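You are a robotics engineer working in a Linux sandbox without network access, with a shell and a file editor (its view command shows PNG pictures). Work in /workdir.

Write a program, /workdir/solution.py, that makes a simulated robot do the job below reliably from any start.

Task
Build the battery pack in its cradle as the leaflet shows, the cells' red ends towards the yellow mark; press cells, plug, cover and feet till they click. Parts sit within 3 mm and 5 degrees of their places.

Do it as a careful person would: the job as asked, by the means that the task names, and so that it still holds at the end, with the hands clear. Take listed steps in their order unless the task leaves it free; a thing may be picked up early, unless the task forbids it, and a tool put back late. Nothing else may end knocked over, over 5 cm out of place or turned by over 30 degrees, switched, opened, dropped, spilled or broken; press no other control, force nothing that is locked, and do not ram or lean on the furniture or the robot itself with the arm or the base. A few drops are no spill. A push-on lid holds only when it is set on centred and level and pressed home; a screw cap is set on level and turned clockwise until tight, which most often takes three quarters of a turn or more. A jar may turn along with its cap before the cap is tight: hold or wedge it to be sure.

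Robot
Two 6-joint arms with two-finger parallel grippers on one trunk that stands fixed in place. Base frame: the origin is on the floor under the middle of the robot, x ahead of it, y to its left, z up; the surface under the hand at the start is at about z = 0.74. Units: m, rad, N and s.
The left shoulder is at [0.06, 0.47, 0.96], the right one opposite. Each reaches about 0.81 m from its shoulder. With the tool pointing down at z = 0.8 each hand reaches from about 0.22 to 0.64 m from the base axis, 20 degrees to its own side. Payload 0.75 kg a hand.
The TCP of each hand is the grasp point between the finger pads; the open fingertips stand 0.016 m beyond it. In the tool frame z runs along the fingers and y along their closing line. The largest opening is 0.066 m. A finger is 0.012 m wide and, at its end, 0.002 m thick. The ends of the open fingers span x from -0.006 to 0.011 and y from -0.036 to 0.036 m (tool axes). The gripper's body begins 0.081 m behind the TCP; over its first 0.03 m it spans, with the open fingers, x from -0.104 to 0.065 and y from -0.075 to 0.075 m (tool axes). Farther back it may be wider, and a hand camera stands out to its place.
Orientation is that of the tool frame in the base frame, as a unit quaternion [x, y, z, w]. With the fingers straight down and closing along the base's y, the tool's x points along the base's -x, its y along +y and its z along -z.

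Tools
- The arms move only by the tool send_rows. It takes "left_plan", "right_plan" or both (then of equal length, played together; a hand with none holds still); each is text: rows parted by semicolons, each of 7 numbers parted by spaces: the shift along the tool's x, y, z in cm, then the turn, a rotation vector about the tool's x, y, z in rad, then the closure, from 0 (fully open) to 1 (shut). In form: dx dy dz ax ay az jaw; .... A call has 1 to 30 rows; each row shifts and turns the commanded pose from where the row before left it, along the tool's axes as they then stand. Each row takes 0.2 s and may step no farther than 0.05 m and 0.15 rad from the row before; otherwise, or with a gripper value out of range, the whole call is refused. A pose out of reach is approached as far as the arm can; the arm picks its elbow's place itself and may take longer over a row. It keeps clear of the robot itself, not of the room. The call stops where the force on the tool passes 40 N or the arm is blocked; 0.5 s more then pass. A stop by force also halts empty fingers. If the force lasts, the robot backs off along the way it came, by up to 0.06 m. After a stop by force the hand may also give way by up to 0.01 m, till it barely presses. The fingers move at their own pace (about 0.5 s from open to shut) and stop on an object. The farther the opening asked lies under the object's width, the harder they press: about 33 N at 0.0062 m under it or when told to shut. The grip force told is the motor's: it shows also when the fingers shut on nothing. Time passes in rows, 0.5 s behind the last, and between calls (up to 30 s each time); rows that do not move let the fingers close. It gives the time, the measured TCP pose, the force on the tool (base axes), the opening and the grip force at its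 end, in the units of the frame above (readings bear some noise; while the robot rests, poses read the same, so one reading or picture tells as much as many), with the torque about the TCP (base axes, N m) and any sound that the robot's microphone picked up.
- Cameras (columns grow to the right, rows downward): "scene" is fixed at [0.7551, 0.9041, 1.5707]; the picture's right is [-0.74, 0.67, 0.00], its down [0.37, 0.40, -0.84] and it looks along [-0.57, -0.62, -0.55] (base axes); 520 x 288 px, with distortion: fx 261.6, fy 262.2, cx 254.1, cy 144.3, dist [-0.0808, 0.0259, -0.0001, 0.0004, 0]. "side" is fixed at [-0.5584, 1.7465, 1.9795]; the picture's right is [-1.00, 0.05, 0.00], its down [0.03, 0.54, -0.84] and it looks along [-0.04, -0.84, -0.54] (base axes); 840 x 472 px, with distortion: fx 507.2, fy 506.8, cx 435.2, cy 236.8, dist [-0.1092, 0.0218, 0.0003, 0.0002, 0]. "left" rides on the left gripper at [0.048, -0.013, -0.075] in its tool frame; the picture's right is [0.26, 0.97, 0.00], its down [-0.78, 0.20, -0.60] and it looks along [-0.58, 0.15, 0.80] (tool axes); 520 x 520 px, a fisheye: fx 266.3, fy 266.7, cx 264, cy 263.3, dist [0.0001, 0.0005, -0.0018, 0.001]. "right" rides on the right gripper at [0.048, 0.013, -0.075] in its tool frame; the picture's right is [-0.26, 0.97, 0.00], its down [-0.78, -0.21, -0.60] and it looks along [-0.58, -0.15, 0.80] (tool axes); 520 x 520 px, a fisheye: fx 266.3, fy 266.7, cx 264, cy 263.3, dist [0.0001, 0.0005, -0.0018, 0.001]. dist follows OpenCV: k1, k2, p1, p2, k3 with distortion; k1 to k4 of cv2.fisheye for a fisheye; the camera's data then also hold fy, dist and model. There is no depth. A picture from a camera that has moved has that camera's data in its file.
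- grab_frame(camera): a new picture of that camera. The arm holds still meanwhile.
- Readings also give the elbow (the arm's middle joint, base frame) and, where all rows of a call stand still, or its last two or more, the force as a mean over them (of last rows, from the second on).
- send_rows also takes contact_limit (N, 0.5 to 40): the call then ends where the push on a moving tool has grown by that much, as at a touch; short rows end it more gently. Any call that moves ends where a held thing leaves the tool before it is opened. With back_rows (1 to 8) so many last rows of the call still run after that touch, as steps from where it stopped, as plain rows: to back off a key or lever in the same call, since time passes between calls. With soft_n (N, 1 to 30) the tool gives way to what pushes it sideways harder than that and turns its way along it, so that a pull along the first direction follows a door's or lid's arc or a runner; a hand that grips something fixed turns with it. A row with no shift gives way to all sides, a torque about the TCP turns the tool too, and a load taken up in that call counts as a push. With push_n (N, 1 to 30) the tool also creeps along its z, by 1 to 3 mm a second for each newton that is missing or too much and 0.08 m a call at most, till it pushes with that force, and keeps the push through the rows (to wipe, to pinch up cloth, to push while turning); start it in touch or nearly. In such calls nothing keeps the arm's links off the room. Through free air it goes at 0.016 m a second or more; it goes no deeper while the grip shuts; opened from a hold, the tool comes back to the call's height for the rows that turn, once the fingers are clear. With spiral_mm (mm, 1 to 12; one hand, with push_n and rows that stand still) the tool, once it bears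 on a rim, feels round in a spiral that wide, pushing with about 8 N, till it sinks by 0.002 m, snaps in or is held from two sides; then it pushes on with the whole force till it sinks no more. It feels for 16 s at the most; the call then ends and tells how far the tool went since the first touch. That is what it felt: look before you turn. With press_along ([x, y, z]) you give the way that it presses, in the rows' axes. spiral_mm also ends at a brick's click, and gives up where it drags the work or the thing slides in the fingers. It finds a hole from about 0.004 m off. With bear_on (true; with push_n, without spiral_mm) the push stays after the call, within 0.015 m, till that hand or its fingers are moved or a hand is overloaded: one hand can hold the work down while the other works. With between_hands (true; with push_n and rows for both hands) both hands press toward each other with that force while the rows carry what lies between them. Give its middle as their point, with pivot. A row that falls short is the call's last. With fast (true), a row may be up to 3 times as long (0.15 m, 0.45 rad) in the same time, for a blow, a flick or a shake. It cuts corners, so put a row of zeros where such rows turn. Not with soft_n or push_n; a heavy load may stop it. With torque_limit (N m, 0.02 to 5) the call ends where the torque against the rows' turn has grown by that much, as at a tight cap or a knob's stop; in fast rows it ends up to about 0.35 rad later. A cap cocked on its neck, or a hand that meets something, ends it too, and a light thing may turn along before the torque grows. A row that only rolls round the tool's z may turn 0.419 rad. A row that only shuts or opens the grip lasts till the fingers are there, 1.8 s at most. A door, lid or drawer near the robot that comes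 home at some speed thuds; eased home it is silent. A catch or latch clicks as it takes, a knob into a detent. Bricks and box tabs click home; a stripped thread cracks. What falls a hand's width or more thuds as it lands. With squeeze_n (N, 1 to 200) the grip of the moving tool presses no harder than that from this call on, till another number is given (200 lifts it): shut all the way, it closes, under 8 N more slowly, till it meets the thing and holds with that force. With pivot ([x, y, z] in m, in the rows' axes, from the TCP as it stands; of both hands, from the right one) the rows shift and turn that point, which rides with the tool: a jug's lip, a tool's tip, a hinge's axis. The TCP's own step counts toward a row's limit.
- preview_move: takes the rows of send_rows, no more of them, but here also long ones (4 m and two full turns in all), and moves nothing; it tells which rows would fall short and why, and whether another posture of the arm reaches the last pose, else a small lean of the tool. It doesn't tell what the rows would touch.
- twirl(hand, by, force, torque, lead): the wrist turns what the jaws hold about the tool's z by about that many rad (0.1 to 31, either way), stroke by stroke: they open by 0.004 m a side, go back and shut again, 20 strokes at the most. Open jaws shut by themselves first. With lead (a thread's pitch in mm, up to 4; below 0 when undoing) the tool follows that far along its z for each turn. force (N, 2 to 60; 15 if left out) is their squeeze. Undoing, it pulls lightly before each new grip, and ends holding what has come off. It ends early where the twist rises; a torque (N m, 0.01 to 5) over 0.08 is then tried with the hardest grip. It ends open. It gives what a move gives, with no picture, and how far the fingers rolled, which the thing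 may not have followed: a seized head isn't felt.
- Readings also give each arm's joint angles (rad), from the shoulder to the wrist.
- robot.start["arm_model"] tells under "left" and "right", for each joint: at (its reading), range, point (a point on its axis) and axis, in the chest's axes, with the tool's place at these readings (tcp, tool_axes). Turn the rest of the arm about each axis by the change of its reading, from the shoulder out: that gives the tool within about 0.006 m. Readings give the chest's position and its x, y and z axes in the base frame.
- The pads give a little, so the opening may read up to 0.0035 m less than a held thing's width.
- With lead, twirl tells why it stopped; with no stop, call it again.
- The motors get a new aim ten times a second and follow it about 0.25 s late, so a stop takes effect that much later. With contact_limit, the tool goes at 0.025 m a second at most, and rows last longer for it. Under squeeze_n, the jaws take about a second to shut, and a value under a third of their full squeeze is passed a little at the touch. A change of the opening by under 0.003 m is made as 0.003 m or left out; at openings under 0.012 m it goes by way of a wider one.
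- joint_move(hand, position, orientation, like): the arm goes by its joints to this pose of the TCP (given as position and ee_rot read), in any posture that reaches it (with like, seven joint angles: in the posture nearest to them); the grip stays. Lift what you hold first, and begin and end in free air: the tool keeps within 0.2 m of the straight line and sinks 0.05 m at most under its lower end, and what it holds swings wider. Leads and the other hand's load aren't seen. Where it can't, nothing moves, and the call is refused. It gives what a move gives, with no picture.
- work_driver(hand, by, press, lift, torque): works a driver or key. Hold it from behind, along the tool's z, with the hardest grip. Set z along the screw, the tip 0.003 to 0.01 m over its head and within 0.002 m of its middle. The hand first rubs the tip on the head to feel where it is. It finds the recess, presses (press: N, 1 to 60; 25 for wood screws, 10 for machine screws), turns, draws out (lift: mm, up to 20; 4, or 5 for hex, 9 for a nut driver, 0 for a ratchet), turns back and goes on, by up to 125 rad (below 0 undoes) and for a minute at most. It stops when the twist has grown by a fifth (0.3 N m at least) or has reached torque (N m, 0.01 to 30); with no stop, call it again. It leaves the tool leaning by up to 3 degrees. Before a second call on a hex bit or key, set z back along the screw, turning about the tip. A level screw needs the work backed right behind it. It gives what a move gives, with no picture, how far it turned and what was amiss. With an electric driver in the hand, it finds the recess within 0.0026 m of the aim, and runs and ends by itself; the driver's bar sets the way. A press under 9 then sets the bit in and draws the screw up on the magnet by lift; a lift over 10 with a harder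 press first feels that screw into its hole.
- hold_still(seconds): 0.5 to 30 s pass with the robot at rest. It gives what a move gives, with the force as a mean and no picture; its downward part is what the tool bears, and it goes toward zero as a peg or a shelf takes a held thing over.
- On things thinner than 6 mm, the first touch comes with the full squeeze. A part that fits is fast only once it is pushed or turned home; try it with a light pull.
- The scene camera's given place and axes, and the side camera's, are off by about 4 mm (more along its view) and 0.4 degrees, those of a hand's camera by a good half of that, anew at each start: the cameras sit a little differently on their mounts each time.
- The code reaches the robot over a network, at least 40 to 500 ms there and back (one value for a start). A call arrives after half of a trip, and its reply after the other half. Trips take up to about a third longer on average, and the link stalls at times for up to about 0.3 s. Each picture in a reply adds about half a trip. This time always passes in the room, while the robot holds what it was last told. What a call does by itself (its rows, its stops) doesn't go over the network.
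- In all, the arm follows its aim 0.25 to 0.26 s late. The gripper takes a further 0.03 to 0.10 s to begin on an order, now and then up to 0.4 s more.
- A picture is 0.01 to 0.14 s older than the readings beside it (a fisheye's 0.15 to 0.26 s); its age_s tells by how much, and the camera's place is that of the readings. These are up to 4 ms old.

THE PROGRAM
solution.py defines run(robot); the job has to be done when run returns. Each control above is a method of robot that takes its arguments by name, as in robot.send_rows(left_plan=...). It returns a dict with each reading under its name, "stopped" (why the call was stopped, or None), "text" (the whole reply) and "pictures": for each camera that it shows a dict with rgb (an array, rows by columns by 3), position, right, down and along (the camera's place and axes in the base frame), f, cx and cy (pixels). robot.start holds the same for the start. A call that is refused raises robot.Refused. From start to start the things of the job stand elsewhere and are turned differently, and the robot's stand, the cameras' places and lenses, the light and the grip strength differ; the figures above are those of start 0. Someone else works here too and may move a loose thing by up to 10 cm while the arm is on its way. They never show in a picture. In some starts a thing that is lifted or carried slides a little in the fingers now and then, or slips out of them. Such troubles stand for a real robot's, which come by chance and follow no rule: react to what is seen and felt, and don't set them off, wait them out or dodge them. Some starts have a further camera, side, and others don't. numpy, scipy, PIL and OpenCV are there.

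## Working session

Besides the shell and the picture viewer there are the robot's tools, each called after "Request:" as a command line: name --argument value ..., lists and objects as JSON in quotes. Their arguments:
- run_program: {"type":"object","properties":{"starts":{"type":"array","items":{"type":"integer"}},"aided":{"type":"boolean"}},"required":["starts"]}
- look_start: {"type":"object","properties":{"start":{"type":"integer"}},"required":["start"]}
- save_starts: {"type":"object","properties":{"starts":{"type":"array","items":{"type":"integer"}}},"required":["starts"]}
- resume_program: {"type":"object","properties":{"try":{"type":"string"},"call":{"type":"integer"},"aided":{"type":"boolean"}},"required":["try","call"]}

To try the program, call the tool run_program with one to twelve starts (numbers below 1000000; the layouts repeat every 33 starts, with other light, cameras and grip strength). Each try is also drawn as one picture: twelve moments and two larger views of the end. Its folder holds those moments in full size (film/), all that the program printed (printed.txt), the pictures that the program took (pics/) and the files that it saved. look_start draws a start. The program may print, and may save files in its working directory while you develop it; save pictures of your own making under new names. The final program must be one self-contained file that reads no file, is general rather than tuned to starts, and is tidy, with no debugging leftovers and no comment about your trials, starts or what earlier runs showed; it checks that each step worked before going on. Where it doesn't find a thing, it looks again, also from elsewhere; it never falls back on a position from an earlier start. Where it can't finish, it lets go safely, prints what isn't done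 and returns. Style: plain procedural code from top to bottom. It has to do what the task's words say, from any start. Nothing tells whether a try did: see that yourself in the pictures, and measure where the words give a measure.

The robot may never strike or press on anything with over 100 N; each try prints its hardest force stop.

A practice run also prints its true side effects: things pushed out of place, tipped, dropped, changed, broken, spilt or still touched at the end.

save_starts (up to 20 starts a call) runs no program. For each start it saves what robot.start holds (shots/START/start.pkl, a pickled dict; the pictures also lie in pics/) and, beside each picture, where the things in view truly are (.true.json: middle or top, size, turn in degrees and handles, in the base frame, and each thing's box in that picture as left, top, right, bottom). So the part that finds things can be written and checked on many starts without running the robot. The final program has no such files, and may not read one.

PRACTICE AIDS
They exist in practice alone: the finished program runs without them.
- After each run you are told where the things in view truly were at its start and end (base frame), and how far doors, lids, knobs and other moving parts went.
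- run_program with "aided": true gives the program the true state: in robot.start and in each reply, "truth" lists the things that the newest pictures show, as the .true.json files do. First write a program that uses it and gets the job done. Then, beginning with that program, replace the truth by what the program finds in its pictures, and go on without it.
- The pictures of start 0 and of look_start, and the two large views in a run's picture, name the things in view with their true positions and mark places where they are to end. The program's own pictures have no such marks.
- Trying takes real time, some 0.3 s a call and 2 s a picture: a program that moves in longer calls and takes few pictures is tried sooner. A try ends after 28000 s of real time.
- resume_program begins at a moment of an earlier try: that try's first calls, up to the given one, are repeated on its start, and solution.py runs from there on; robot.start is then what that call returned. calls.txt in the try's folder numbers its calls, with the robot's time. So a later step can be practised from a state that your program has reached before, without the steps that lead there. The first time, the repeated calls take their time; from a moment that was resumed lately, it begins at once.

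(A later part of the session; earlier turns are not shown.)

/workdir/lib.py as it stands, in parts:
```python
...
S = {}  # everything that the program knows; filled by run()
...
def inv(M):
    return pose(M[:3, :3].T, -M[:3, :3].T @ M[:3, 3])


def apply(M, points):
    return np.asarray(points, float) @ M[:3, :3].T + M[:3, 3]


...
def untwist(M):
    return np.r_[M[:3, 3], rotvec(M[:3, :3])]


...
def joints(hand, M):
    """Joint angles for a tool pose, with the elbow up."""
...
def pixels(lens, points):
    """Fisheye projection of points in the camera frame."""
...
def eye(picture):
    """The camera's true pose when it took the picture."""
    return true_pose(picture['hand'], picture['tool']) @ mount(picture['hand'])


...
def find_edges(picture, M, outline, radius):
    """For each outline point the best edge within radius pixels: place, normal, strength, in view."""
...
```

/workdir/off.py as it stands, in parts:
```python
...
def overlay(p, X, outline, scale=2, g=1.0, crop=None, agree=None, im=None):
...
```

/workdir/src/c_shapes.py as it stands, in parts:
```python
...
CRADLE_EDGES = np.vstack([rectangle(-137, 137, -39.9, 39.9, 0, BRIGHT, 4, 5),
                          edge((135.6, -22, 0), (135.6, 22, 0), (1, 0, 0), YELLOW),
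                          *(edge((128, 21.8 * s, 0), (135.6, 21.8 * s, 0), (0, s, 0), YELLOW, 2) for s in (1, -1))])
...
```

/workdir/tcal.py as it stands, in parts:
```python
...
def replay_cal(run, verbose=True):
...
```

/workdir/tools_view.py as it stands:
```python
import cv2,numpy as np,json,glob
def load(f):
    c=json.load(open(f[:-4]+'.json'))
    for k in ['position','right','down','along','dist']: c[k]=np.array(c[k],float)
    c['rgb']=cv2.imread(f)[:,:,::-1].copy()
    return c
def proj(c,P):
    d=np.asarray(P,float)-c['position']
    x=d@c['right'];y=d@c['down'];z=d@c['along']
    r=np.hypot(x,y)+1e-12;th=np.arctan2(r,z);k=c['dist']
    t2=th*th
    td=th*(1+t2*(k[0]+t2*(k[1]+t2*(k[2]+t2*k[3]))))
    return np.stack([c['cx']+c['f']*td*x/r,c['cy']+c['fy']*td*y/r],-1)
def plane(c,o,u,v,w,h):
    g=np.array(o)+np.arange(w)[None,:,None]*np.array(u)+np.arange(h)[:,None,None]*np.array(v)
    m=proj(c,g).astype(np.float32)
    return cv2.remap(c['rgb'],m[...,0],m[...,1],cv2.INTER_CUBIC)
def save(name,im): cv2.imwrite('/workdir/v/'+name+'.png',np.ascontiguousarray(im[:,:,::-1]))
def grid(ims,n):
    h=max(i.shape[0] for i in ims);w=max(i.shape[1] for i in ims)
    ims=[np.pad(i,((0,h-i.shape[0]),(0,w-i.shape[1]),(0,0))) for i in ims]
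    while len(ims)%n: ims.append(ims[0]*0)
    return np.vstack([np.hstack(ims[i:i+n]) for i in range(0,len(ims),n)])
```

```bash
cd /workdir && cat off.py tcal.py show.py tpush.py && ./py tcal.py runs/024_start23 runs/024_start24 runs/024_start25 runs/024_start26 runs/024_start28 2>&1 | tail -60
```

```text
from lib import *
import lib, pickle, glob
from tools_view import save, grid
np.set_printoptions(linewidth=200, suppress=True, precision=2)
def load_run(path, prepare=True):
    d = pickle.load(open(path + '/log.pkl', 'rb'))
    S.clear(); S.update(d['S'])
    files = [f for f in sorted(glob.glob(path + '/pics/*.png'), key=lambda f: int(f.split('/')[-1].split('_')[0])) if ('left' in f or 'right' in f) and '/000_' not in f]
    for p, f in zip(d['pics'], files[-len(d['pics']):]):
        if 'rgb' not in p: p['rgb'] = cv2.imread(f)[..., ::-1].copy()
    for p in d['pics'] if prepare else ():
        p['smooth'] = cv2.GaussianBlur(p['rgb'].astype(np.float32), (0, 0), 0.7)
        p['free'] = free_view(p)
    return d
def gam(im, g=0.5):
    return (255 * (np.clip(im, 0, 255) / 255.0) ** g).astype(np.uint8)
def ortho(p, frame, hx, hy, step, g=1.0, ticks=10, gain=1.0):
    """hx, hy, step in mm; y is up"""
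    x, y = np.meshgrid(np.arange(-hx, hx + 1e-9, step), np.arange(hy, -hy - 1e-9, -step))
    at = pixels(p, apply(inv(eye(p)) @ frame, np.dstack([x, y, 0 * x]) * MM)).astype(np.float32)
    im = gam(cv2.remap(p['rgb'], at, None, cv2.INTER_CUBIC) * gain, g)
    if ticks:
        for t in np.arange(-(hx // ticks) * ticks, hx + 1e-9, ticks):
            u = int(round((t + hx) / step)); cv2.line(im, (u, 0), (u, 14 if t == 0 else 6), (255, 0, 0), 1); cv2.line(im, (u, im.shape[0] - 7), (u, im.shape[0]), (255, 0, 0), 1)
        for t in np.arange(-(hy // ticks) * ticks, hy + 1e-9, ticks):
            v = int(round((hy - t) / step)); cv2.line(im, (0, v), (14 if t == 0 else 6, v), (255, 0, 0), 1); cv2.line(im, (im.shape[1] - 7, v), (im.shape[1], v), (255, 0, 0), 1)
    return im
def overlay(p, X, outline, scale=2, g=1.0, crop=None, agree=None, im=None):
    im = cv2.resize(gam(p['rgb'], g), None, fx=scale, fy=scale, interpolation=cv2.INTER_CUBIC) if im is None else im
    at = (pixels(p, apply(inv(eye(p)) @ X, outline[:, :3])) + 0.5) * scale - 0.5
    for i, a in enumerate(at):
        c = (0, 255, 255) if agree is None or agree[i] else (255, 0, 255)
        cv2.circle(im, (int(a[0] * 16), int(a[1] * 16)), 12, c, -1, cv2.LINE_AA, 4)
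    if crop:
        c = at.mean(0).astype(int); h = crop * scale // 2
        im = np.pad(im, ((h, h), (h, h), (0, 0)))[max(c[1], 0):max(c[1], 0) + 2 * h, max(c[0], 0):max(c[0], 0) + 2 * h]
    return im
def bundle(P, make, params, X, sig_p=2.0, tie=(0.5 * MM, 0.15 * DEG), rounds=(8, 6, 4, 3, 2, 2, 2), common=(0.02, 0.02, 0.002, 0.02, 0.02, 0.1), any_sign=False, least=3.0, boxes=lambda X: ()):
    """make(params dict, viewer) -> outline. Returns params, common pose, per-picture poses"""
    names = list(params); v = np.array([params[n] for n in names], float); v0 = v.copy(); X0 = X.copy()
    n = len(v); E = np.zeros((len(P), 6))
    sp = np.array([sig_p[k] for k in names]) if isinstance(sig_p, dict) else np.full(n, sig_p)
    for radius in rounds:
        N = n + 6 + 6 * len(P)
        pr = np.r_[sp, common, np.tile([tie[0]] * 3 + [tie[1]] * 3, len(P))] ** -2.0
        H = np.diag(pr); g = pr * np.r_[v - v0, untwist(inv(X0) @ X), E.ravel()]; res = []
        for i, p in enumerate(P):
            Xi = X @ twist(E[i]); cam = eye(p); M = inv(cam) @ Xi; viewer = apply(inv(Xi), cam[:3, 3])
            o = make(dict(zip(names, v)), viewer)
            keep = ~hidden(apply(Xi, o[:, :3]), cam[:3, 3], boxes(Xi))
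            found, normal, st, iv = find_edges(p, M, o, radius)
            f = lambda pts: ((pixels(p, pts) - found) * normal).sum(1)
            pts = apply(M, o[:, :3]); miss = f(pts)
            slope = np.stack([f(pts + d * 1e-5) - miss for d in M[:3, :3].T], 1) / 1e-5
            J = np.zeros((len(o), N)); Jp = np.hstack([slope, np.cross(o[:, :3], slope)])
            J[:, n:n + 6] = Jp; J[:, n + 6 + 6 * i:n + 12 + 6 * i] = Jp
            for k in range(n):
                for dlt in (1e-3, -1e-3):
                    w = v.copy(); w[k] += dlt; o2 = make(dict(zip(names, w)), viewer)
                    if o2.shape == o.shape: J[:, k] = (f(apply(M, o2[:, :3])) - miss) / dlt; break
            w = keep * iv * np.clip(st / least - 1, 0, 1) / (1 + (miss / (0.3 * radius)) ** 2) ** 2 / (0.45 * radius) ** 2
            H += J.T @ (J * w[:, None]); g += J.T @ (w * miss); res += list(miss[(w > 0) & (np.abs(miss) < 2)])
        st = -np.linalg.solve(H, g); v = v + st[:n]; X = X @ twist(st[n:n + 6]); E += st[n + 6:].reshape(-1, 6)
    sd = np.sqrt(np.diag(np.linalg.inv(H)))[:n]
    print({k: f'{a:.2f}±{b:.2f}' for k, a, b in zip(names, v, sd)}, 'rms', round(float(np.std(res)), 2), len(res), 'pose', X[:3, 3] * 1000, rotvec(X[:3, :3]) / DEG)
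    print('scatter', E.std(0) * np.r_[[1000] * 3, [1 / DEG] * 3])
    return dict(zip(names, v)), X, [X @ twist(e) for e in E]
def stack(P, Xs, frame, hx, hy, step, near=60, g=0.6, gain=1.5, ticks=5):
    acc = 0; ws = 1e-9
    x, y = np.meshgrid(np.arange(-hx, hx + 1e-9, step), np.arange(hy, -hy - 1e-9, -step))
    for p, X in zip(P, Xs):
        L = apply(frame, np.dstack([x, y, 0 * x]) * MM); v = apply(inv(X), eye(p)[:3, 3])
        at = pixels(p, apply(inv(eye(p)) @ X, L)).astype(np.float32)
        w = cv2.remap(p['free'], at, None, cv2.INTER_LINEAR) * np.exp(-(np.linalg.norm(L[..., :2] - v[:2], axis=-1) / MM / near) ** 4)
        acc = acc + cv2.remap(p['rgb'].astype(np.float32), at, None, cv2.INTER_CUBIC) * w[..., None]; ws = ws + w
    im = gam(acc / ws[..., None] * gain, g)
    for t in np.arange(-(hx // ticks) * ticks, hx + 1e-9, ticks):
        u = int(round((t + hx) / step)); cv2.line(im, (u, 0), (u, 14 if t == 0 else 6), (255, 0, 0), 1); cv2.line(im, (u, im.shape[0] - 7), (u, im.shape[0]), (255, 0, 0), 1)
    for t in np.arange(-(hy // ticks) * ticks, hy + 1e-9, ticks):
        v = int(round((hy - t) / step)); cv2.line(im, (0, v), (14 if t == 0 else 6, v), (255, 0, 0), 1); cv2.line(im, (im.shape[1] - 7, v), (im.shape[1], v), (255, 0, 0), 1)
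    return im
def plot(series, w=480, h=260, title='', dots=False, ylim=None):
    im = np.full((h, w, 3), 255, np.uint8)
    xs = np.concatenate([s[0] for s in series]); ys = np.concatenate([s[1] for s in series])
    x0, x1 = xs.min(), xs.max(); y0, y1 = ylim or (ys.min(), ys.max())
    f = lambda x, y: (int(30 + (x - x0) / (x1 - x0 + 1e-9) * (w - 40)), int(h - 15 - (y - y0) / (y1 - y0 + 1e-9) * (h - 35)))
    if y0 < 0 < y1: cv2.line(im, f(x0, 0), f(x1, 0), (200, 200, 200))
    if x0 < 0 < x1: cv2.line(im, f(0, y0), f(0, y1), (200, 200, 200))
    for (x, y), c in zip(series, [(0, 0, 0), (220, 0, 0), (0, 0, 230), (0, 160, 0), (200, 0, 200), (0, 170, 170)] * 3):
        pts = [f(a, b) for a, b in zip(x, y)]
        if dots:
            for p in pts: cv2.circle(im, p, 2, c, -1)
        else: cv2.polylines(im, [np.int32(pts)], False, c, 1, cv2.LINE_AA)
    cv2.putText(im, f'{title} y {y0:.1f}..{y1:.1f} x {x0:.1f}..{x1:.1f}', (30, 12), 0, 0.42, (0, 0, 0))
    return im
"""./py tcal.py run : replays the calibration"""
from off import *
import sys
def replay_cal(run, verbose=True):
    d=load_run(run); P=d['pics']
    n=next(i for i,p in enumerate(P+[dict(things=1)]) if p.get('things'))
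    P=P[:n]
    for i,p in enumerate(P): p['index']=i
    S.clear(); S.update(sightings=[],failed=[],cradle=lying(0,0,CRADLE_TOP,0))
    for key in ('offsets','mount'): S[key]={h:np.zeros(6) for h in HANDS}
    rest=P[8:]
    lib.swoop=lambda *a:None
    def look(hand):
        i=next((i for i,p in enumerate(rest) if p['hand']==hand),None)
        return rest.pop(i) if i is not None else [p for p in P if p['hand']==hand][-1]
    lib.look=look
    if not hasattr(lib,'_nc'): lib._nc=lib.note_cradle
    def nc(picture,result):
        ok=lib._nc(picture,result)
        if verbose: print(' pic',picture['index'],picture['hand'],ok,result['count'],round(result['share'],2),(result['pose'][:3,3]*1000).round(1) if 'pose' in result else '', (S['cradle'][:3,3]*1000).round(1))
        return ok
    lib.note_cradle=nc
    ok=lib.find_cradle(P[:8]); lib.refine_calibration()
    res=[]
    for hand,q,seen,info in S['sightings']:
        if q is not None:
            m=untwist(inv(forward(hand,q+S['offsets'][hand])[0]@mount(hand)@seen)@S['cradle']); res.append(f"{hand[0]}{m@info@m:.0f}")
    print(run,ok,(S['cradle'][:3,3]*1000).round(1),round(yaw_of(S['cradle'])/DEG,2),' '.join(res))
    if verbose:
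        for h in HANDS: print(h,S['offsets'][h]/DEG,S['mount'][h]*[1000,1000,1000,57,57,57])
    return d,P
if __name__=='__main__':
    for r in sys.argv[1:]: replay_cal(r,len(sys.argv)<3)
"""./py show.py run idx[,idx..] [scale] [cols] : pictures with the fits drawn"""
from off import *
import sys
def pic_with_fits(d, i, scale=1.0, g=0.7, fits=True):
    p = d['pics'][i]
    im = cv2.resize(gam(p['rgb'], g), None, fx=scale, fy=scale, interpolation=cv2.INTER_CUBIC)
    for f in d['fits'] if fits else ():
        if f['pics'] == [i] and f.get('outline') is not None:
            X = f['pose']; cam = eye(p); o = f['outline'].astype(float)
            o = o[~hidden(apply(X, o[:, :3]), cam[:3, 3], f['boxes'])]
            if len(o) < 2: continue
            found, normal, st, free = find_edges(p, inv(cam) @ X, o, 2)
            miss = ((pixels(p, apply(inv(cam) @ X, o[:, :3])) - found) * normal).sum(1)
            im = overlay(p, X, o[free], scale, im=im, agree=((st > 3) & (abs(miss) < 1))[free])
    cv2.putText(im, str(i), (5, 20), 0, 0.7, (255, 255, 0), 2)
    return im
if __name__ == '__main__':
    d = load_run(sys.argv[1]); sc = float(sys.argv[3]) if len(sys.argv) > 3 else 1.0
    ims = [pic_with_fits(d, abs(int(i)), sc, fits=not i.startswith('-'))[:int(430 * sc)] for i in sys.argv[2].split(',')]
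    save('a', grid(ims, int(sys.argv[4]) if len(sys.argv) > 4 else 3))
import sys,re,glob
rows=[]
for f in sorted(glob.glob(f'runs/{sys.argv[1]}_*/notes.txt')):
    kind=None; st=[0,0,0]; cur=None
    for l in open(f):
        l=l.split('] ',1)[1].strip()
        num=lambda s:[float(x) for x in re.search(r'\[(.*?)\]',s).group(1).split()]
        if l.startswith('PLAN'): w=l.split(); kind=w[1]; lean=w[8] if len(w)>8 else ''; hand=w[2][0]; cur=None
        elif l.startswith('station'): cur=None
        elif l.startswith('push'):
            v=num(l); v=[a-b for a,b in zip(v,st)]
            if cur is None: cur=dict(run=f.split('/')[1][9:],kind=kind,lean=hand+lean,first=v,z=[]); rows.append(cur)
            cur['z'].append(f"{l.split()[1]}:{v[2]:.1f}"); cur['last']=v
        elif l.startswith(('LOWER','TIPS')):
            if cur is None: cur=dict(run=f.split('/')[1][9:],kind=kind,lean=hand+lean,first=[0,0,0],last=[0,0,0],z=[]); rows.append(cur)
            cur['res']=l; cur=None
for k in sys.argv[2].split(','):
    for r in rows:
        if r['kind']==k: print(k,r['run'],r['lean'],'xy %.1f %.1f -> %.1f %.1f'%(*r['first'][:2],*r['last'][:2]),' '.join(r['z']),r.get('res'))
runs/024_start23 True [499.1  -4.7 745. ] -90.23 r1 r2 r4 l266 l6 l123 l40 l354 r4 r2
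runs/024_start24 True [543.7   6.  745.1] -89.28 l2 l1 l1 r5 r2 r2 l1 l0 r6 r1
runs/024_start25 True [499.8 -50.  745.5] -89.89 l1 l0 l2 r3 r1 r1 l2 l0 r2 r1
runs/024_start26 True [492.  103.  745.3] -89.89 l4 l5 l7 l2 r1 l6 l2 r2 r1
runs/024_start28 True [487.2  98.7 745.2] -89.96 l4 l2 l3 l4 r0 l3 l1 r2 r3
```

```bash
cd /workdir && head -c 9000 runs/024_start23/notes.txt
```

```text
[54|11] SURVEY 1116112
[54|11] PLAN cell right spot cost 10.7 lean 26 24 from [479.   48.1 744.7] to [ 645. -285.  749.]
[68|12]  track True [ 2.  -3.7  0.1 -0.  -0.1 -0.1] 41 0.73
[69|12]  settle [-0.2  0.2 -0.2] [ 0.  -0.1  0.2]
[69|13]  track True [ 0.2  0.3  0.2  0.  -0.2 -0. ] 39 0.70
[71|13]  settle [-0.   0.9  1. ] [ 0.2 -0.1  0. ]
[78|13]  settle [ 2.3  2.3 10.3] [ 0.7 -0.4  0.1]
[81|14]  grip True [-3.8 -0.2  9.7 -0.   2.  -0.3] [(22, 0.38), (60, 1.0)] w 17.0
[81|14] TAKE True [ 2.5  0.2 -2.4 11.1  0.2 -4.4]
[88|15]  grip True [-0.  -0.1  0.2 -0.  -0.1 -0.1] [(58, 0.97), (58, 0.97)] w 17.0
[98|16]  track True [ 0.2  3.8  0.1 -0.  -0.2  0.7] 85 1.00
[98|16] PLAN cell right spot cost 5.8 lean 17 21 from [502.  -43.9 745.6] to [ 375. -345.  749.]
[113|17]  track True [-8.5 -3.6  0.1  0.  -0.1  0.2] 36 0.50
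[114|17]  settle [ 0.1 -1.9 -1.4] [ 0.1 -0.2 -0.1]
[114|18]  track True [-0.6  0.7  0.3  0.  -0.3 -0.2] 34 0.56
[117|18]  settle [-1.  -0.  -2.4] [-0.3  0.3  0.1]
[123|18]  settle [0.9 0.8 3.5] [ 0.5 -0.1 -0.2]
[126|19]  grip True [ 4.3  0.2  9.8 -0.   0.8 -0.6] [(5, 0.11), (40, 1.0)] w 17.0
[126|19] TAKE True [ 9.1 -0.1 -9.8  1.2 -0.2 -5.8]
[132|20]  grip True [ 0.1  0.   0.   0.  -0.  -0.1] [(40, 1.0), (40, 1.0)] w 17.0
[142|21]  track True [ 2.9 -5.5  0.6  0.  -1.2  0.1] 85 1.00
[142|21] PLAN shell left seat0 cost 2.2 lean 12 11 from [428.6 247.8 738. ] to [499.1   4.3 745. ]
[152|22]  track True [-9.1  6.8 -0.3 -0.8  0.7 -0.1] 267 0.97
[152|22] TAKE False 
[152|22] PLAN shell left seat0 cost 3.2 lean 6 6 from [418.5 252.9 737.7] to [499.1   4.3 745. ]
[154|23]  track True [ 0.5  0.2  1.  -0.5 -0.3  0.2] 272 0.97
[156|23]  settle [0.3 0.  0.2] [ 0.  -0.1  0.1]
[156|24]  track True [-0.   0.3  0.2 -0.1 -0.1  0. ] 269 0.95
[158|24]  settle [ 0.5 -0.4  0.9] [ 0.3 -0.1 -0.1]
[160|24]  settle [ 1.1  0.1 -0.4] [-0.1 -0.3 -0.2]
[163|25]  grip True [-0.3  0.6  0.7 -0.1 -0.1  0.3] [(247, 0.93), (248, 0.94)] w 57.3
[163|25] TAKE True [-62.9  -0.2   0.3 -54.4  -0.3   2.7]
[169|26]  grip True [ 0.1  0.  -0.1  0.   0.   0. ] [(226, 0.85), (226, 0.85)] w 57.3
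[169|26]  station [-0.2  0.5 -0.1  0.  -0.1 -0.5] play [0. 0. 0.] [(53, 0.71)]
[171|26]  settle [-0.3 -1.3  1.6] [-0.3 -0.2 -0.4]
[171|27]  grip True [-0.   0.  -0.  -0.1  0.1 -0. ] [(231, 0.87), (231, 0.87)] w 57.3
[171|27]  station [ 0.3  0.1 -0.8 -0.  -0.3 -0.4] play [0. 0. 0.] [(60, 0.85)]
[176|27]  settle [-0.1  0.4  1.3] [0.1 0.1 0. ]
[179|27]   push 3 [ 1.4 -0.4  2.7] 8.8
[181|27]   push 8 [1.7 0.2 2.5] 13.7
[198|27]   SAID the left tool went since the first touch: [-0.0013, 0.0009, -0.0012]
[198|27] ANCHOR left [498.2  59.7 763. ]
[199|27]   push spiral [ 0.9 -1.2  1.8] 0
[200|27]   push 3 [ 1.5 -0.7  2. ] 10.0
[202|27]   push 8 [ 1.7 -0.5  2.3] 12.1
[204|27] LOWER False clicks 0
[204|28]  grip True [-0.3  0.2  2.7  0.9 -1.2  0.1] [(227, 0.87), (226, 0.87)] w 57.3
[204|28]  station [ 0.  -0.3  0.1  0.  -0.1 -0.2] play [0. 0. 0.] [(43, 0.62)]
[206|28]  settle [-0.1  0.4  1.3] [-0.5 -0.  -0.2]
[206|29]  grip True [ 0.  -0.   0.  -0.1 -0.  -0. ] [(230, 0.88), (230, 0.88)] w 57.3
[206|29]  station [ 0.5 -0.1 -0.5 -0.  -0.2 -0.5] play [0. 0. 0.] [(62, 0.86)]
[207|29]  settle [-0.2  0.5 -0.6] [ 0.2 -0.1  0. ]
[210|29]   push 3 [0.8 1.3 2.2] 8.1
[212|29]   push 8 [1.2 1.6 1.9] 16.4
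[229|29]   SAID the left tool went since the first touch: [-0.0006, 0.0008, 0.0004]
[229|29] ANCHOR left [500.1  58.6 762.9]
[230|29]   push spiral [1.9 0.5 7.1] 0
[232|29]   push 3 [ 1.8 -0.2  1.3] 8.3
[233|29]   push 8 [ 1.8 -0.2  1.2] 10.2
[233|29] LOWER True clicks 0
[242|30]  station [-0.6  1.4  1.2  0.1  0.   0.1] play [0. 0. 0.] [(118, 0.67)]
[242|30]  offset [ 2.4 -0.4  2.7  0.4 -2.6 -0.6] 254 0.94
[242|30] PUT shell False
[242|30] PLAN shell left seat0 cost 15.6 lean 14 11 from [498.8   1.9 747.7] to [499.1   4.3 745. ]
[246|31]  track True [-0.1  2.   0.5  0.5 -0.3  0.3] 272 0.97
[248|31]  settle [-0.1  0.6  2.8] [ 0.   0.  -0.2]
[248|32]  track True [-0.6 -0.4  1.1  0.2  0.   0.1] 271 0.97
[250|32]  settle [ 0.6 -0.1  0.3] [-0.1 -0.  -0.1]
[252|32]  settle [-0.5 -0.6  0.2] [ 0.  -0.1  0.2]
[255|33]  grip True [-0.   0.1 -0.1  0.1  0.3 -0.2] [(220, 0.85), (221, 0.85)] w 57.3
[255|33] TAKE True [-48.3  -0.3   1.2 -40.1  -0.3   4.4]
[256|34]  grip True [ 0.   0.  -0.1  0.1  0.  -0. ] [(219, 0.84), (217, 0.83)] w 57.3
[256|34]  station [0. 0. 0. 0. 0. 0.] play [0. 0. 0.] [(6, 0.55)]
[258|34]  settle [ 0.7 -1.6  1.3] [-0.1 -0.4  0.1]
[258|35]  grip True [-0.  -0.   0.1 -0.   0.  -0. ] [(225, 0.87), (226, 0.87)] w 57.3
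[258|35]  station [-0.3  1.2 -0.2  0.  -0.1 -0.2] play [0. 0. 0.] [(49, 0.82)]
[260|35]  settle [-0.1  0.1 -1. ] [0.  0.2 0.3]
[263|35]   push 3 [1.  0.7 2.3] 8.9
[265|35]   push 8 [1.3 0.7 2. ] 14.4
[282|35]   SAID the left tool went since the first touch: [0.0001, -0.0005, -0.0015]
[282|35] ANCHOR left [501.   46.  764.3]
[282|35]   push spiral [ 1.8 -0.2  3.2] 0
[284|35]   push 3 [ 1.8 -0.3 -0.2] 5.0
[285|35]   push 8 [ 1.9 -0.  -0.4] 16.5
[285|35] LOWER True clicks 0
[294|36]  station [-0.3  1.5  1.1  0.1 -0.   0.1] play [0. 0. 0.] [(114, 0.65)]
[294|36]  offset [ 1.4  0.4  2.8  0.4 -2.6 -0.2] 258 0.96
[294|36] PUT shell False
[294|36] PLAN shell left seat0 cost 15.7 lean 14 11 from [499.6   2.9 747.8] to [499.1   4.3 745. ]
[299|37]  track True [ 0.1  2.1  1.6  0.5 -0.2  0.4] 261 0.93
[301|37]  settle [-0.6  0.6  0.4] [ 0.2  0.2 -0.2]
[301|38]  track True [-1.1 -0.6 -0.2  0.2  0.   0. ] 266 0.95
[306|38]  settle [0.6 0.3 1.8] [-0.1 -0.3  0. ]
[308|38]  settle [-0.2  1.  -1. ] [0.3 0.2 0.3]
[311|39]  grip True [0.1 0.6 0.7 0.2 0.  0.4] [(218, 0.84), (218, 0.84)] w 57.3
[311|39] TAKE True [-49.6  -0.2  -0.1 -41.3  -0.3   3. ]
[313|40]  grip True [ 0.   0.   0.   0.1 -0.   0. ] [(218, 0.84), (218, 0.84)] w 57.3
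[313|40]  station [ 0.1  1.  -0.3  0.  -0.1 -0.3] play [0. 0. 0.] [(58, 0.88)]
[314|40]  settle [ 1.  -1.8  0.2] [-0.2 -0.2 -0.2]
[314|41]  grip True [-0.  -0.  -0.  -0.1  0.1 -0. ] [(220, 0.85), (220, 0.85)] w 57.3
[314|41]  station [-0.4  0.9 -0.7  0.  -0.2 -0.3] play [0. 0. 0.] [(52, 0.9)]
[316|41]  settle [-0.5  0.1 -0.5] [ 0.  -0.   0.1]
[319|41]   push 3 [0.6 0.  3.8] 4.7
[321|41]   push 8 [0.8 0.2 3. ] 14.8
[338|41]   SAID the left tool went since the first touch: [-0.0015, 0.0002, -0.0005]
[338|41] ANCHOR left [498.9  48.8 764.3]
[339|41]   push spiral [ 0.3 -2.1  4.6] 0
[340|41]   push 3 [-0.  -1.8  2. ] 6.2
[342|41]   push 8 [ 0.1 -1.6  1.9] 12.8
[342|41] LOWER True clicks 0
[350|42]  station [-0.2  1.3  1.5  0.1 -0.1  0. ] play [0. 0. 0.] [(122, 0.69)]
[350|42]  offset [-0.  -0.7  2.4  0.5 -2.5 -0.8] 253 0.94
[350|42] PUT shell True
[350|42] PLAN cell left seat1 cost 0.4 lean 11 18 from [385.5 147.8 746.2] to [512.9   4.1 757.7]
[354|43]  track True [ 4.1 -5.7  0.4  0.  -0.6  0. ] 85 1.00
[356|43]  settle [0.4 0.  1.8] [-0.  -0.2 -0.1]
[356|44]  track True [ 0.3 -0.6  0.7  0.  -0.8  0.1] 85 1.00
[357|44]  settle [-0.1  0.  -0.1] [-0.1 -0.1  0.1]
[359|44]  settle [ 0.3 -0.  -0.6] [-0.   0.   0.1]
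[362|45]  grip True [ 0.3 -0.2  0.5 -0.   0.1 -0.1] [(53, 1.0), (53, 1.0)] w 17.0
[362|45] TAKE True [ 3.6  0.2 -4.4 -5.2  0.2 -4.9]
[366|46]  grip True [-0.1  0.   0.6 -0.  -0.4  0.4] [(52, 1.0), (52, 1.0)] w 17.0
[366|46]  station [-0.1  1.5  0.9  0.  -0.1  0.3] play [-0.   0.5  0.2] [(52, 0.68), (82, 0.57)]
[368|46]  settle [-0.3 -0.6 -1.6] [-0.   0.2  0.2]
[368|47]  grip True [ 0.  -0.   0.1 -0.  -0.3  0. ] [(52, 1.0), (52, 1.0)] w 17.0
[368|47]  station [ 0.2  0.9  0.8  0.  -0.1  0.1] play [ 0.  -0.1  0.1] [(45, 0.66), (69, 0.6)]
[369|47]  settle [ 0.8 -0.1  0.8] [-0.1 -0.   0.1]
[373|47]   push 3 [0.5 0.2 6.5] 6.4
[374|47]   push 8 [0.5 0.4 4.8] 11.0
[376|47]   SAID heard: snap
[376|47]   push 14 [0.6 0.6 2.7] 20.5
[376|47] LOWER True clicks 1
[381|48]  station [ 0.5  3.2  0.8  0.  -0.1  0.3] play [0.  1.5 0.4] [(91, 0.64), (135, 0.52)]
[381|48]  offset [ 2.5  0.5  5.  -0.  -4.1 -0. ] 85 1.00
[381|48] PUT cell True
[381|48] PLAN cell left seat0 cost 0.2 lean 11 9 from [560.5 141.1 751.6] to [515.1  74.2 757.7]
[384|49]  track True [-0.6 -2.2 -1.1 -0.  -0.6 -0.5] 63 0.74
[386|49]  settle [1.4 0.3 2.6] [ 0.2 -0.3  0.1]
[386|50]  track True [-0.3 -0.2 -1.  -0.  -1.   0.3] 62 0.73
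[388|50]  settle [ 0.5 -1.   1.3] [-0.2  0.1 -0.1]
[390|50]  settle [0.9 0.3 0.5] [ 0.  -0.3 -0.1]
[393|51]  grip True [-3.3 -0.2 -1.4  0.  -8.2  0.6] [(32, 0.56), (49, 0.91)] w 17.0
[393|51] TAKE True [ 1.9  0.1 -2.6 -6.8  0.2 -0.9]
[396|52]  grip True [ 0.1 -0.   0.1 -0.  -0.2  0. ] [(49, 0.91), (48, 0.89)] w 17.0
[396|52]  station [ 0.  -1.4 -0.2 -0.  -0.  -0.3] play [ 0.  -0.2 -0. ] [(44, 0.75), (33, 0.46)]
[400|52]  settle [-0.3  0.2 -1. ] [ 0.  -0.1 -0. ]
[400|53]  grip True [ 0.1 -0.   0.1  0.  -0.2 -0.1] [(48, 0.89), (45, 0.83)] w 17.0
[400|53]  station [ 0.  -1.3 -0.4 -0.  -0.  -0.1] play [0. 0. 0.] [(36, 0.68), (18, 0.28)]
[402|53]  settle [-0.2  0.6 -1.5] [ 0.2  0.4 -0.1]
[405|53]   push 3 [0.7 0.1 6.6] 8.5
[406|53]   push 8 [0.7 0.2 6.1] 13.5
[408|53]   push 14 [0.9 0.5 5.9] 20
```

```bash
cd /workdir && ./py tcal.py runs/024_start23 && ./py show.py runs/024_start23 0,2,4,6,8,9,10,11 0.8 4
```

```text
 pic 7 right True 189 0.97 [487.3  -0.7 747.6] [487.3  -0.7 746. ]
 pic 1 right True 90 0.97 [498.2  -7.5 745.1] [497.5  -7.4 746. ]
 pic 3 right False 0 0.0 [494.6   0.2 746. ] [500.7  -6.3 746. ]
 pic 5 right True 69 1.0 [498.7  -7.3 746.3] [500.7  -6.3 746. ]
 pic 4 left True 181 0.93 [494.9 -19.2 743.9] [500.4  -5.2 745.9]
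 pic 0 left False 40 1.0 [492.4  -9.6 744.4] [497.6  -3.2 746. ]
 pic 2 left True 132 0.96 [490.2  -7.3 737.6] [497.6  -3.2 746. ]
 pic 6 left True 177 0.92 [491.6  -6.7 753. ] [496.7  -1.8 745.8]
 pic 8 left True 174 0.9 [501.4  -7.6 748.3] [499.6  -5.7 745.8]
 pic 9 left True 134 0.99 [500.3   3.9 746.3] [499.9  -6.6 745.9]
 pic 10 right True 185 0.95 [500.8  -4.3 746.5] [499.3  -5.7 746. ]
 pic 11 right True 149 1.0 [499.9  -5.  745.2] [498.9  -5.2 745.4]
runs/024_start23 True [499.1  -4.7 745. ] -90.23 r1 r2 r4 l266 l6 l123 l40 l354 r4 r2
left [ 0.74 -0.66  1.6   0.61 -1.72  5.39] [-0.2   0.62  0.73  0.   -0.17 -0.09]
right [ 0.15 -0.    0.11 -1.48 -1.2   0.09] [-1.69 -0.05  1.79 -0.07  0.04  0.28]
```

View /workdir/v/a.png

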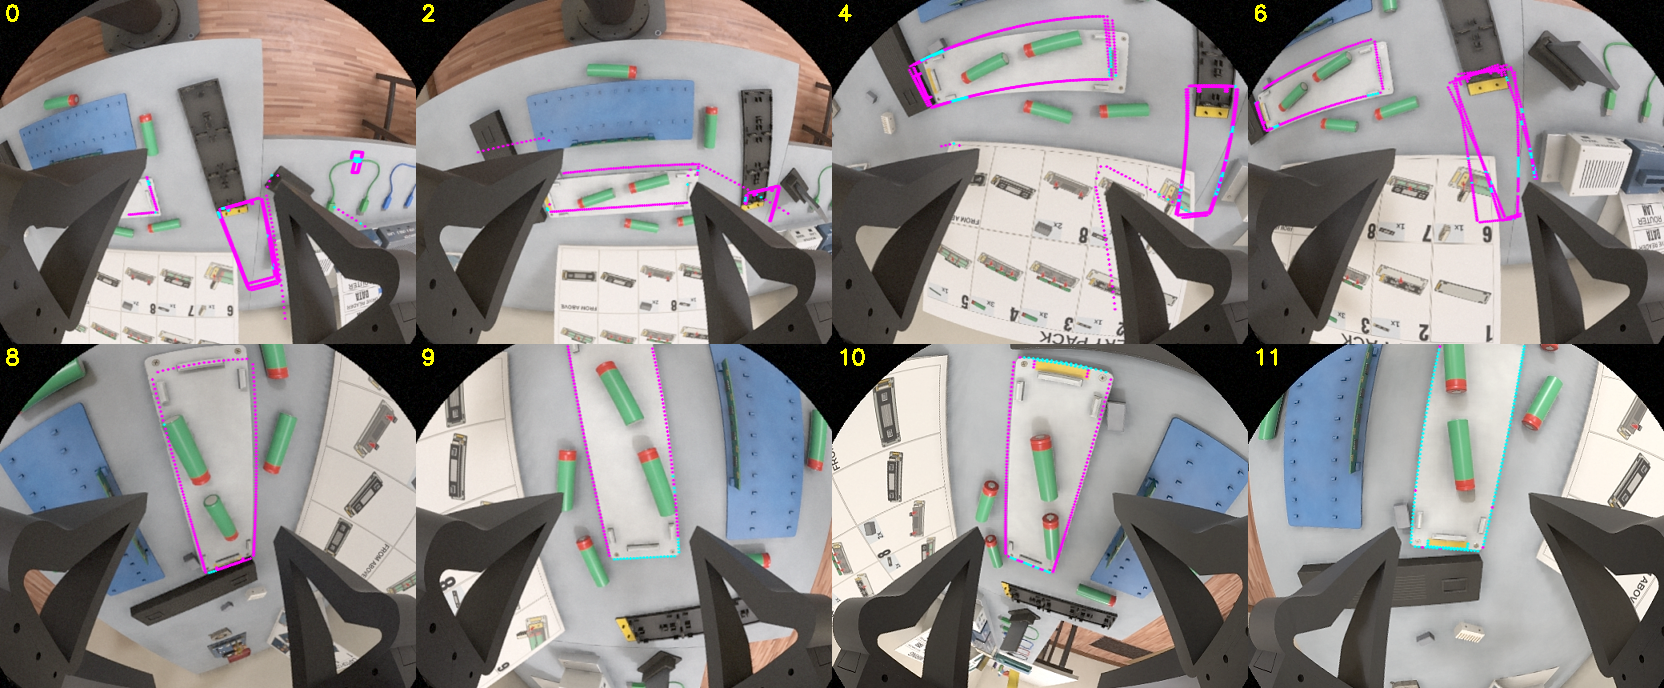

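```bash
cd /workdir && cat > t1.py <<'E'
from tcal import *
run=sys.argv[1]
d,P=replay_cal(run,False)
ims=[]
for hand,q,seen,info in S['sightings']:
    if q is None or hand!=sys.argv[2]: continue
    p=min([p for p in P if p['hand']==hand],key=lambda p:np.abs(joints(hand,p['tool'])-q).sum())
    X=eye(p)@seen; o=CRADLE_EDGES
    found, normal, st, free = find_edges(p, seen, o, 2)
    miss = ((pixels(p, apply(seen, o[:, :3])) - found) * normal).sum(1)
    im=overlay(p,X,o[free],1.6,agree=((st > 3) & (abs(miss) < 1))[free])[:560]
    cv2.putText(im,str(p['index']),(5,20),0,0.7,(255,255,0),2)
    print(p['index'],untwist(inv(S['cradle'])@X)*[1e3,1e3,1e3,57,57,57], np.sqrt(np.diag(np.linalg.inv(info)))*[1e3,1e3,1e3,57,57,57])
    ims.append(im)
save('a',grid(ims,2))
E
./py t1.py runs/024_start23 left
```

```text
runs/024_start23 True [499.1  -4.7 745. ] -90.23 r1 r2 r4 l266 l6 l123 l40 l354 r4 r2
4 [ 1.94  3.06 -4.73  5.19  1.43  0.34] [0.49 0.34 0.85 1.43 0.47 0.14]
2 [ 2.17  2.12 -4.09  1.44 -0.22  0.16] [17.88 21.71 36.97 10.97  0.93  0.6 ]
6 [ 3.42 -0.96 -1.21  1.01  1.26 -0.42] [0.71 0.35 0.95 1.28 0.26 0.13]
8 [0.86 0.3  0.06 2.25 0.41 0.23] [0.37 0.32 0.69 0.99 0.27 0.11]
9 [-8.71  0.44  0.31  0.21 -0.8  -0.24] [0.78 0.32 0.84 1.07 0.36 0.13]
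```

View /workdir/v/a.png

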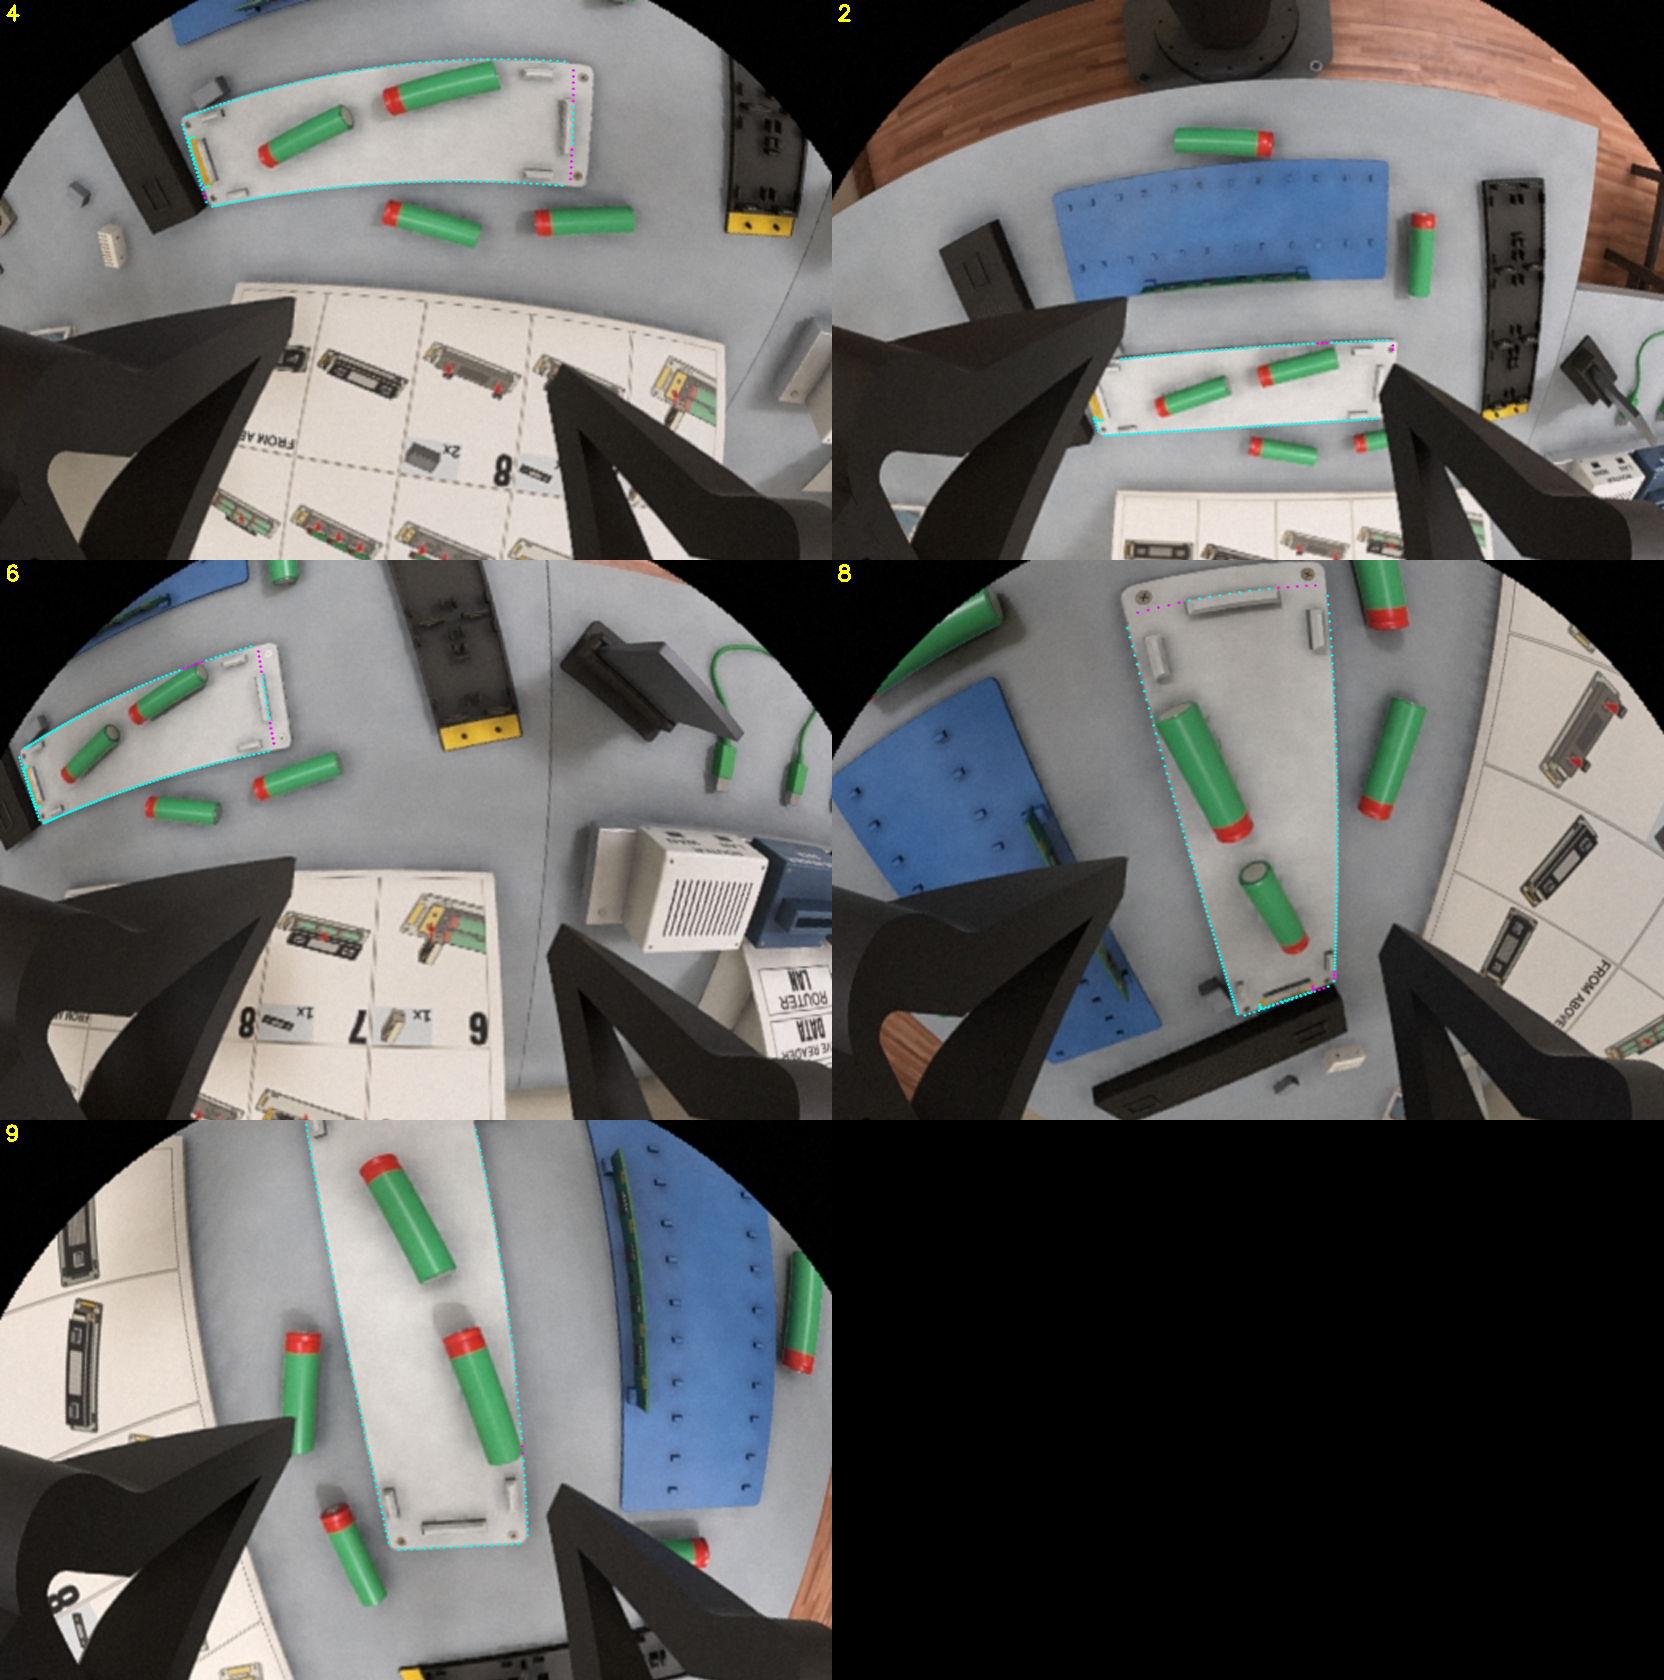

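```bash
cd /workdir && for r in runs/*/; do [ -f $r/log.pkl ] && echo -n "$(basename $r):$(ls $r/pics | grep -c png) "; done; echo; ls data; df -h /workdir | tail -1; ./py show.py runs/021_start46 -1,-2,-3,-4,-5,-6,-8,-10 0.8 4
```

```text
008_start0:4 008_start1:4 009_start13:44 009_start18:44 009_start3:44 010_start0:12 010_start1:16 010_start10:16 010_start19:12 010_start2:16 010_start22:16 010_start27:16 010_start5:12 011_start0:55 012_start0:4 012_start1:4 013_start0:17 014_start0:134 015_start0:102 015_start1:145 015_start2:215 016_start0:4 017_start0:133 017_start1:148 017_start2:171 017_start4:142 017_start5:160 017_start6:131 017_start7:95 017_start8:176 017_start9:111 019_start0:200 019_start10:15 019_start11:143 019_start12:139 019_start13:132 019_start14:201 019_start15:173 019_start2:140 019_start8:200 021_start35:131 021_start40:117 021_start43:127 021_start46:104 021_start49:186 021_start50:135 021_start53:123 021_start54:163 021_start60:162 021_start63:149 024_start23:103 024_start24:148 024_start25:129 024_start26:132 024_start28:127 024_start29:132 024_start31:118 024_start32:12 024_start34:117 024_start36:166 
0
1
10
19
2
22
27
5
moves.pkl
trunk.pkl
/dev/vda        252G  7.6G   74G  10% /
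```

View /workdir/v/a.png

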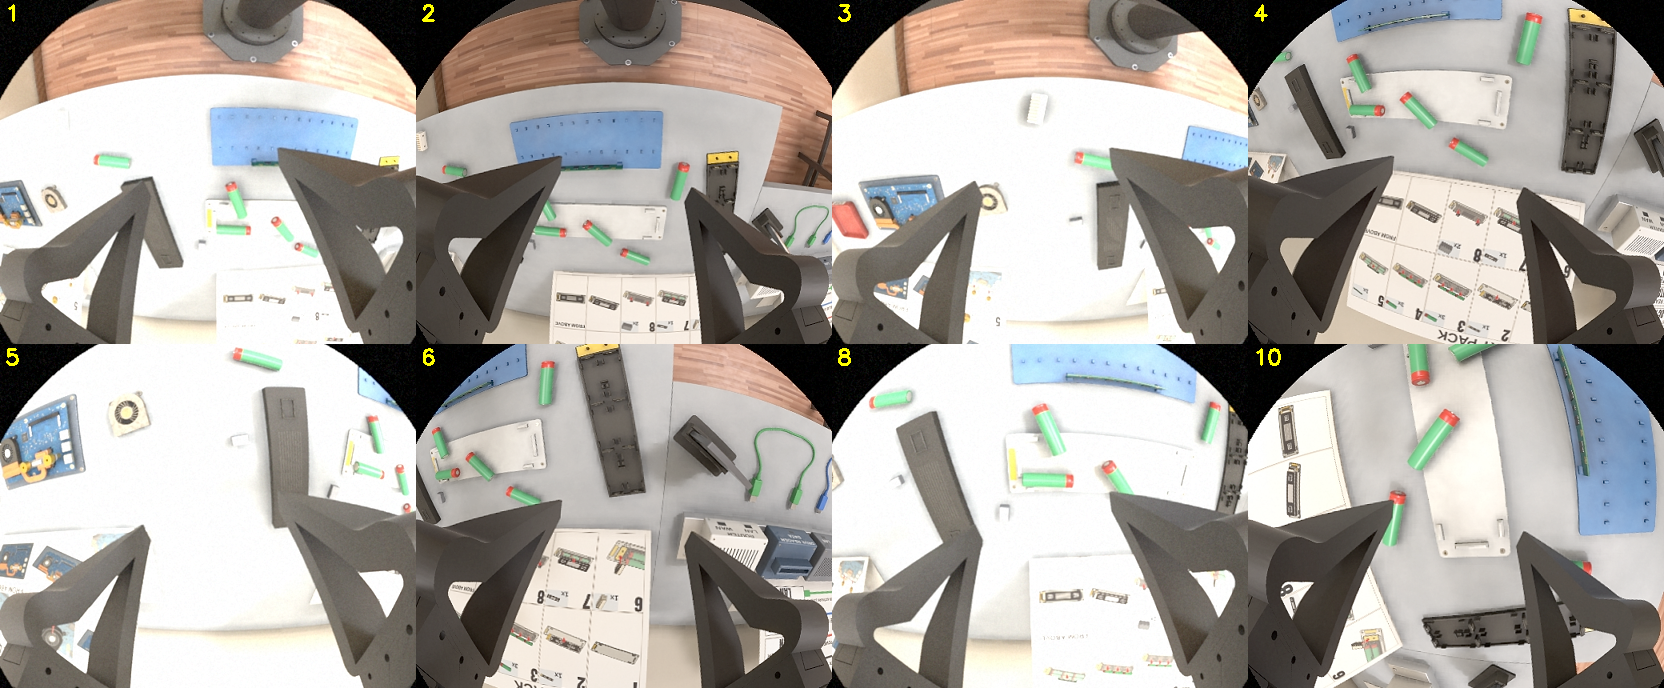

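```bash
cd /workdir && cp -r src bak/src_ctx6 && cat > t2.py <<'E'
from off import *
import json
runs=sorted(glob.glob('runs/01[4579]_*')+glob.glob('runs/02*'))
for r in runs:
    d=pickle.load(open(r+'/log.pkl','rb'))
    if len(d['pics'])<8: continue
    files=[f for f in sorted(glob.glob(r + '/pics/*.png'), key=lambda f: int(f.split('/')[-1].split('_')[0])) if ('left' in f or 'right' in f) and '/000_' not in f][-len(d['pics']):]
    out=[]
    for i in (0,1):
        im=cv2.imread(files[i+2])[130:260,150:370].reshape(-1,3)
        out.append(np.median(im,0)[::-1].astype(int))
    print(r[5:],*out,end=' | ')
E
./py t2.py; echo; python3 - <<'E'
import json,glob
for s in range(0,33,2):
    t=json.load(open(glob.glob(f'/workdir/shots/{s}/pics/*scene.true.json')[0]))
    if s==0: print(str(t)[:900])
E
```

```text
014_start0 [ 86 117 158] [141 139 139] | 015_start0 [ 86 116 158] [140 139 139] | 015_start1 [105 133 155] [152 151 147] | 015_start2 [120 131 142] [121 123 124] | 017_start0 [ 86 117 159] [141 139 139] | 017_start1 [106 133 155] [152 151 147] | 017_start2 [120 131 142] [120 123 124] | 
{'time_s': 0.0, 'things': [{'name': 'battery shell', 'centre': [0.398, 0.11, 0.747], 'size': [0.238, 0.058, 0.015], 'yaw': 3.0, 'tilt': 0, 'foot_top_z': [0.74, 0.755], 'box': [165, 183, 218, 219]}, {'name': 'protection board', 'centre': [0.388, -0.068, 0.753], 'size': [0.124, 0.004, 0.018], 'yaw': -88.0, 'tilt': 0, 'foot_top_z': [0.744, 0.762], 'box': [169, 170, 183, 184]}, {'name': 'battery cell', 'centre': [0.566, -0.193, 0.749], 'size': [0.065, 0.018, 0.018], 'yaw': 171.0, 'tilt': 0, 'foot_top_z': [0.74, 0.758], 'box': [122, 177, 138, 185]}, {'name': 'battery cell', 'centre': [0.542, -0.063, 0.754], 'size': [0.065, 0.018, 0.018], 'yaw': -2.0, 'tilt': 8, 'foot_top_z': [0.74, 0.767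], 'box': [138, 187, 153, 198]}, {'name': 'battery cell', 'centre': [0.565, -0.127, 0.749], 'size': [0.065, 0.018, 0.018], 'yaw': -102.0, 'tilt': 125, 'foot_top_z': [0.737, 0.762], 'box': [133, 182, 138, 194]}Traceback (most recent call last):
  File "/workdir/t2.py", line 5, in <module>
    d=pickle.load(open(r+'/log.pkl','rb'))
                  ~~~~^^^^^^^^^^^^^^^^^^^
FileNotFoundError: [Errno 2] No such file or directory: 'runs/017_start3/log.pkl'
```

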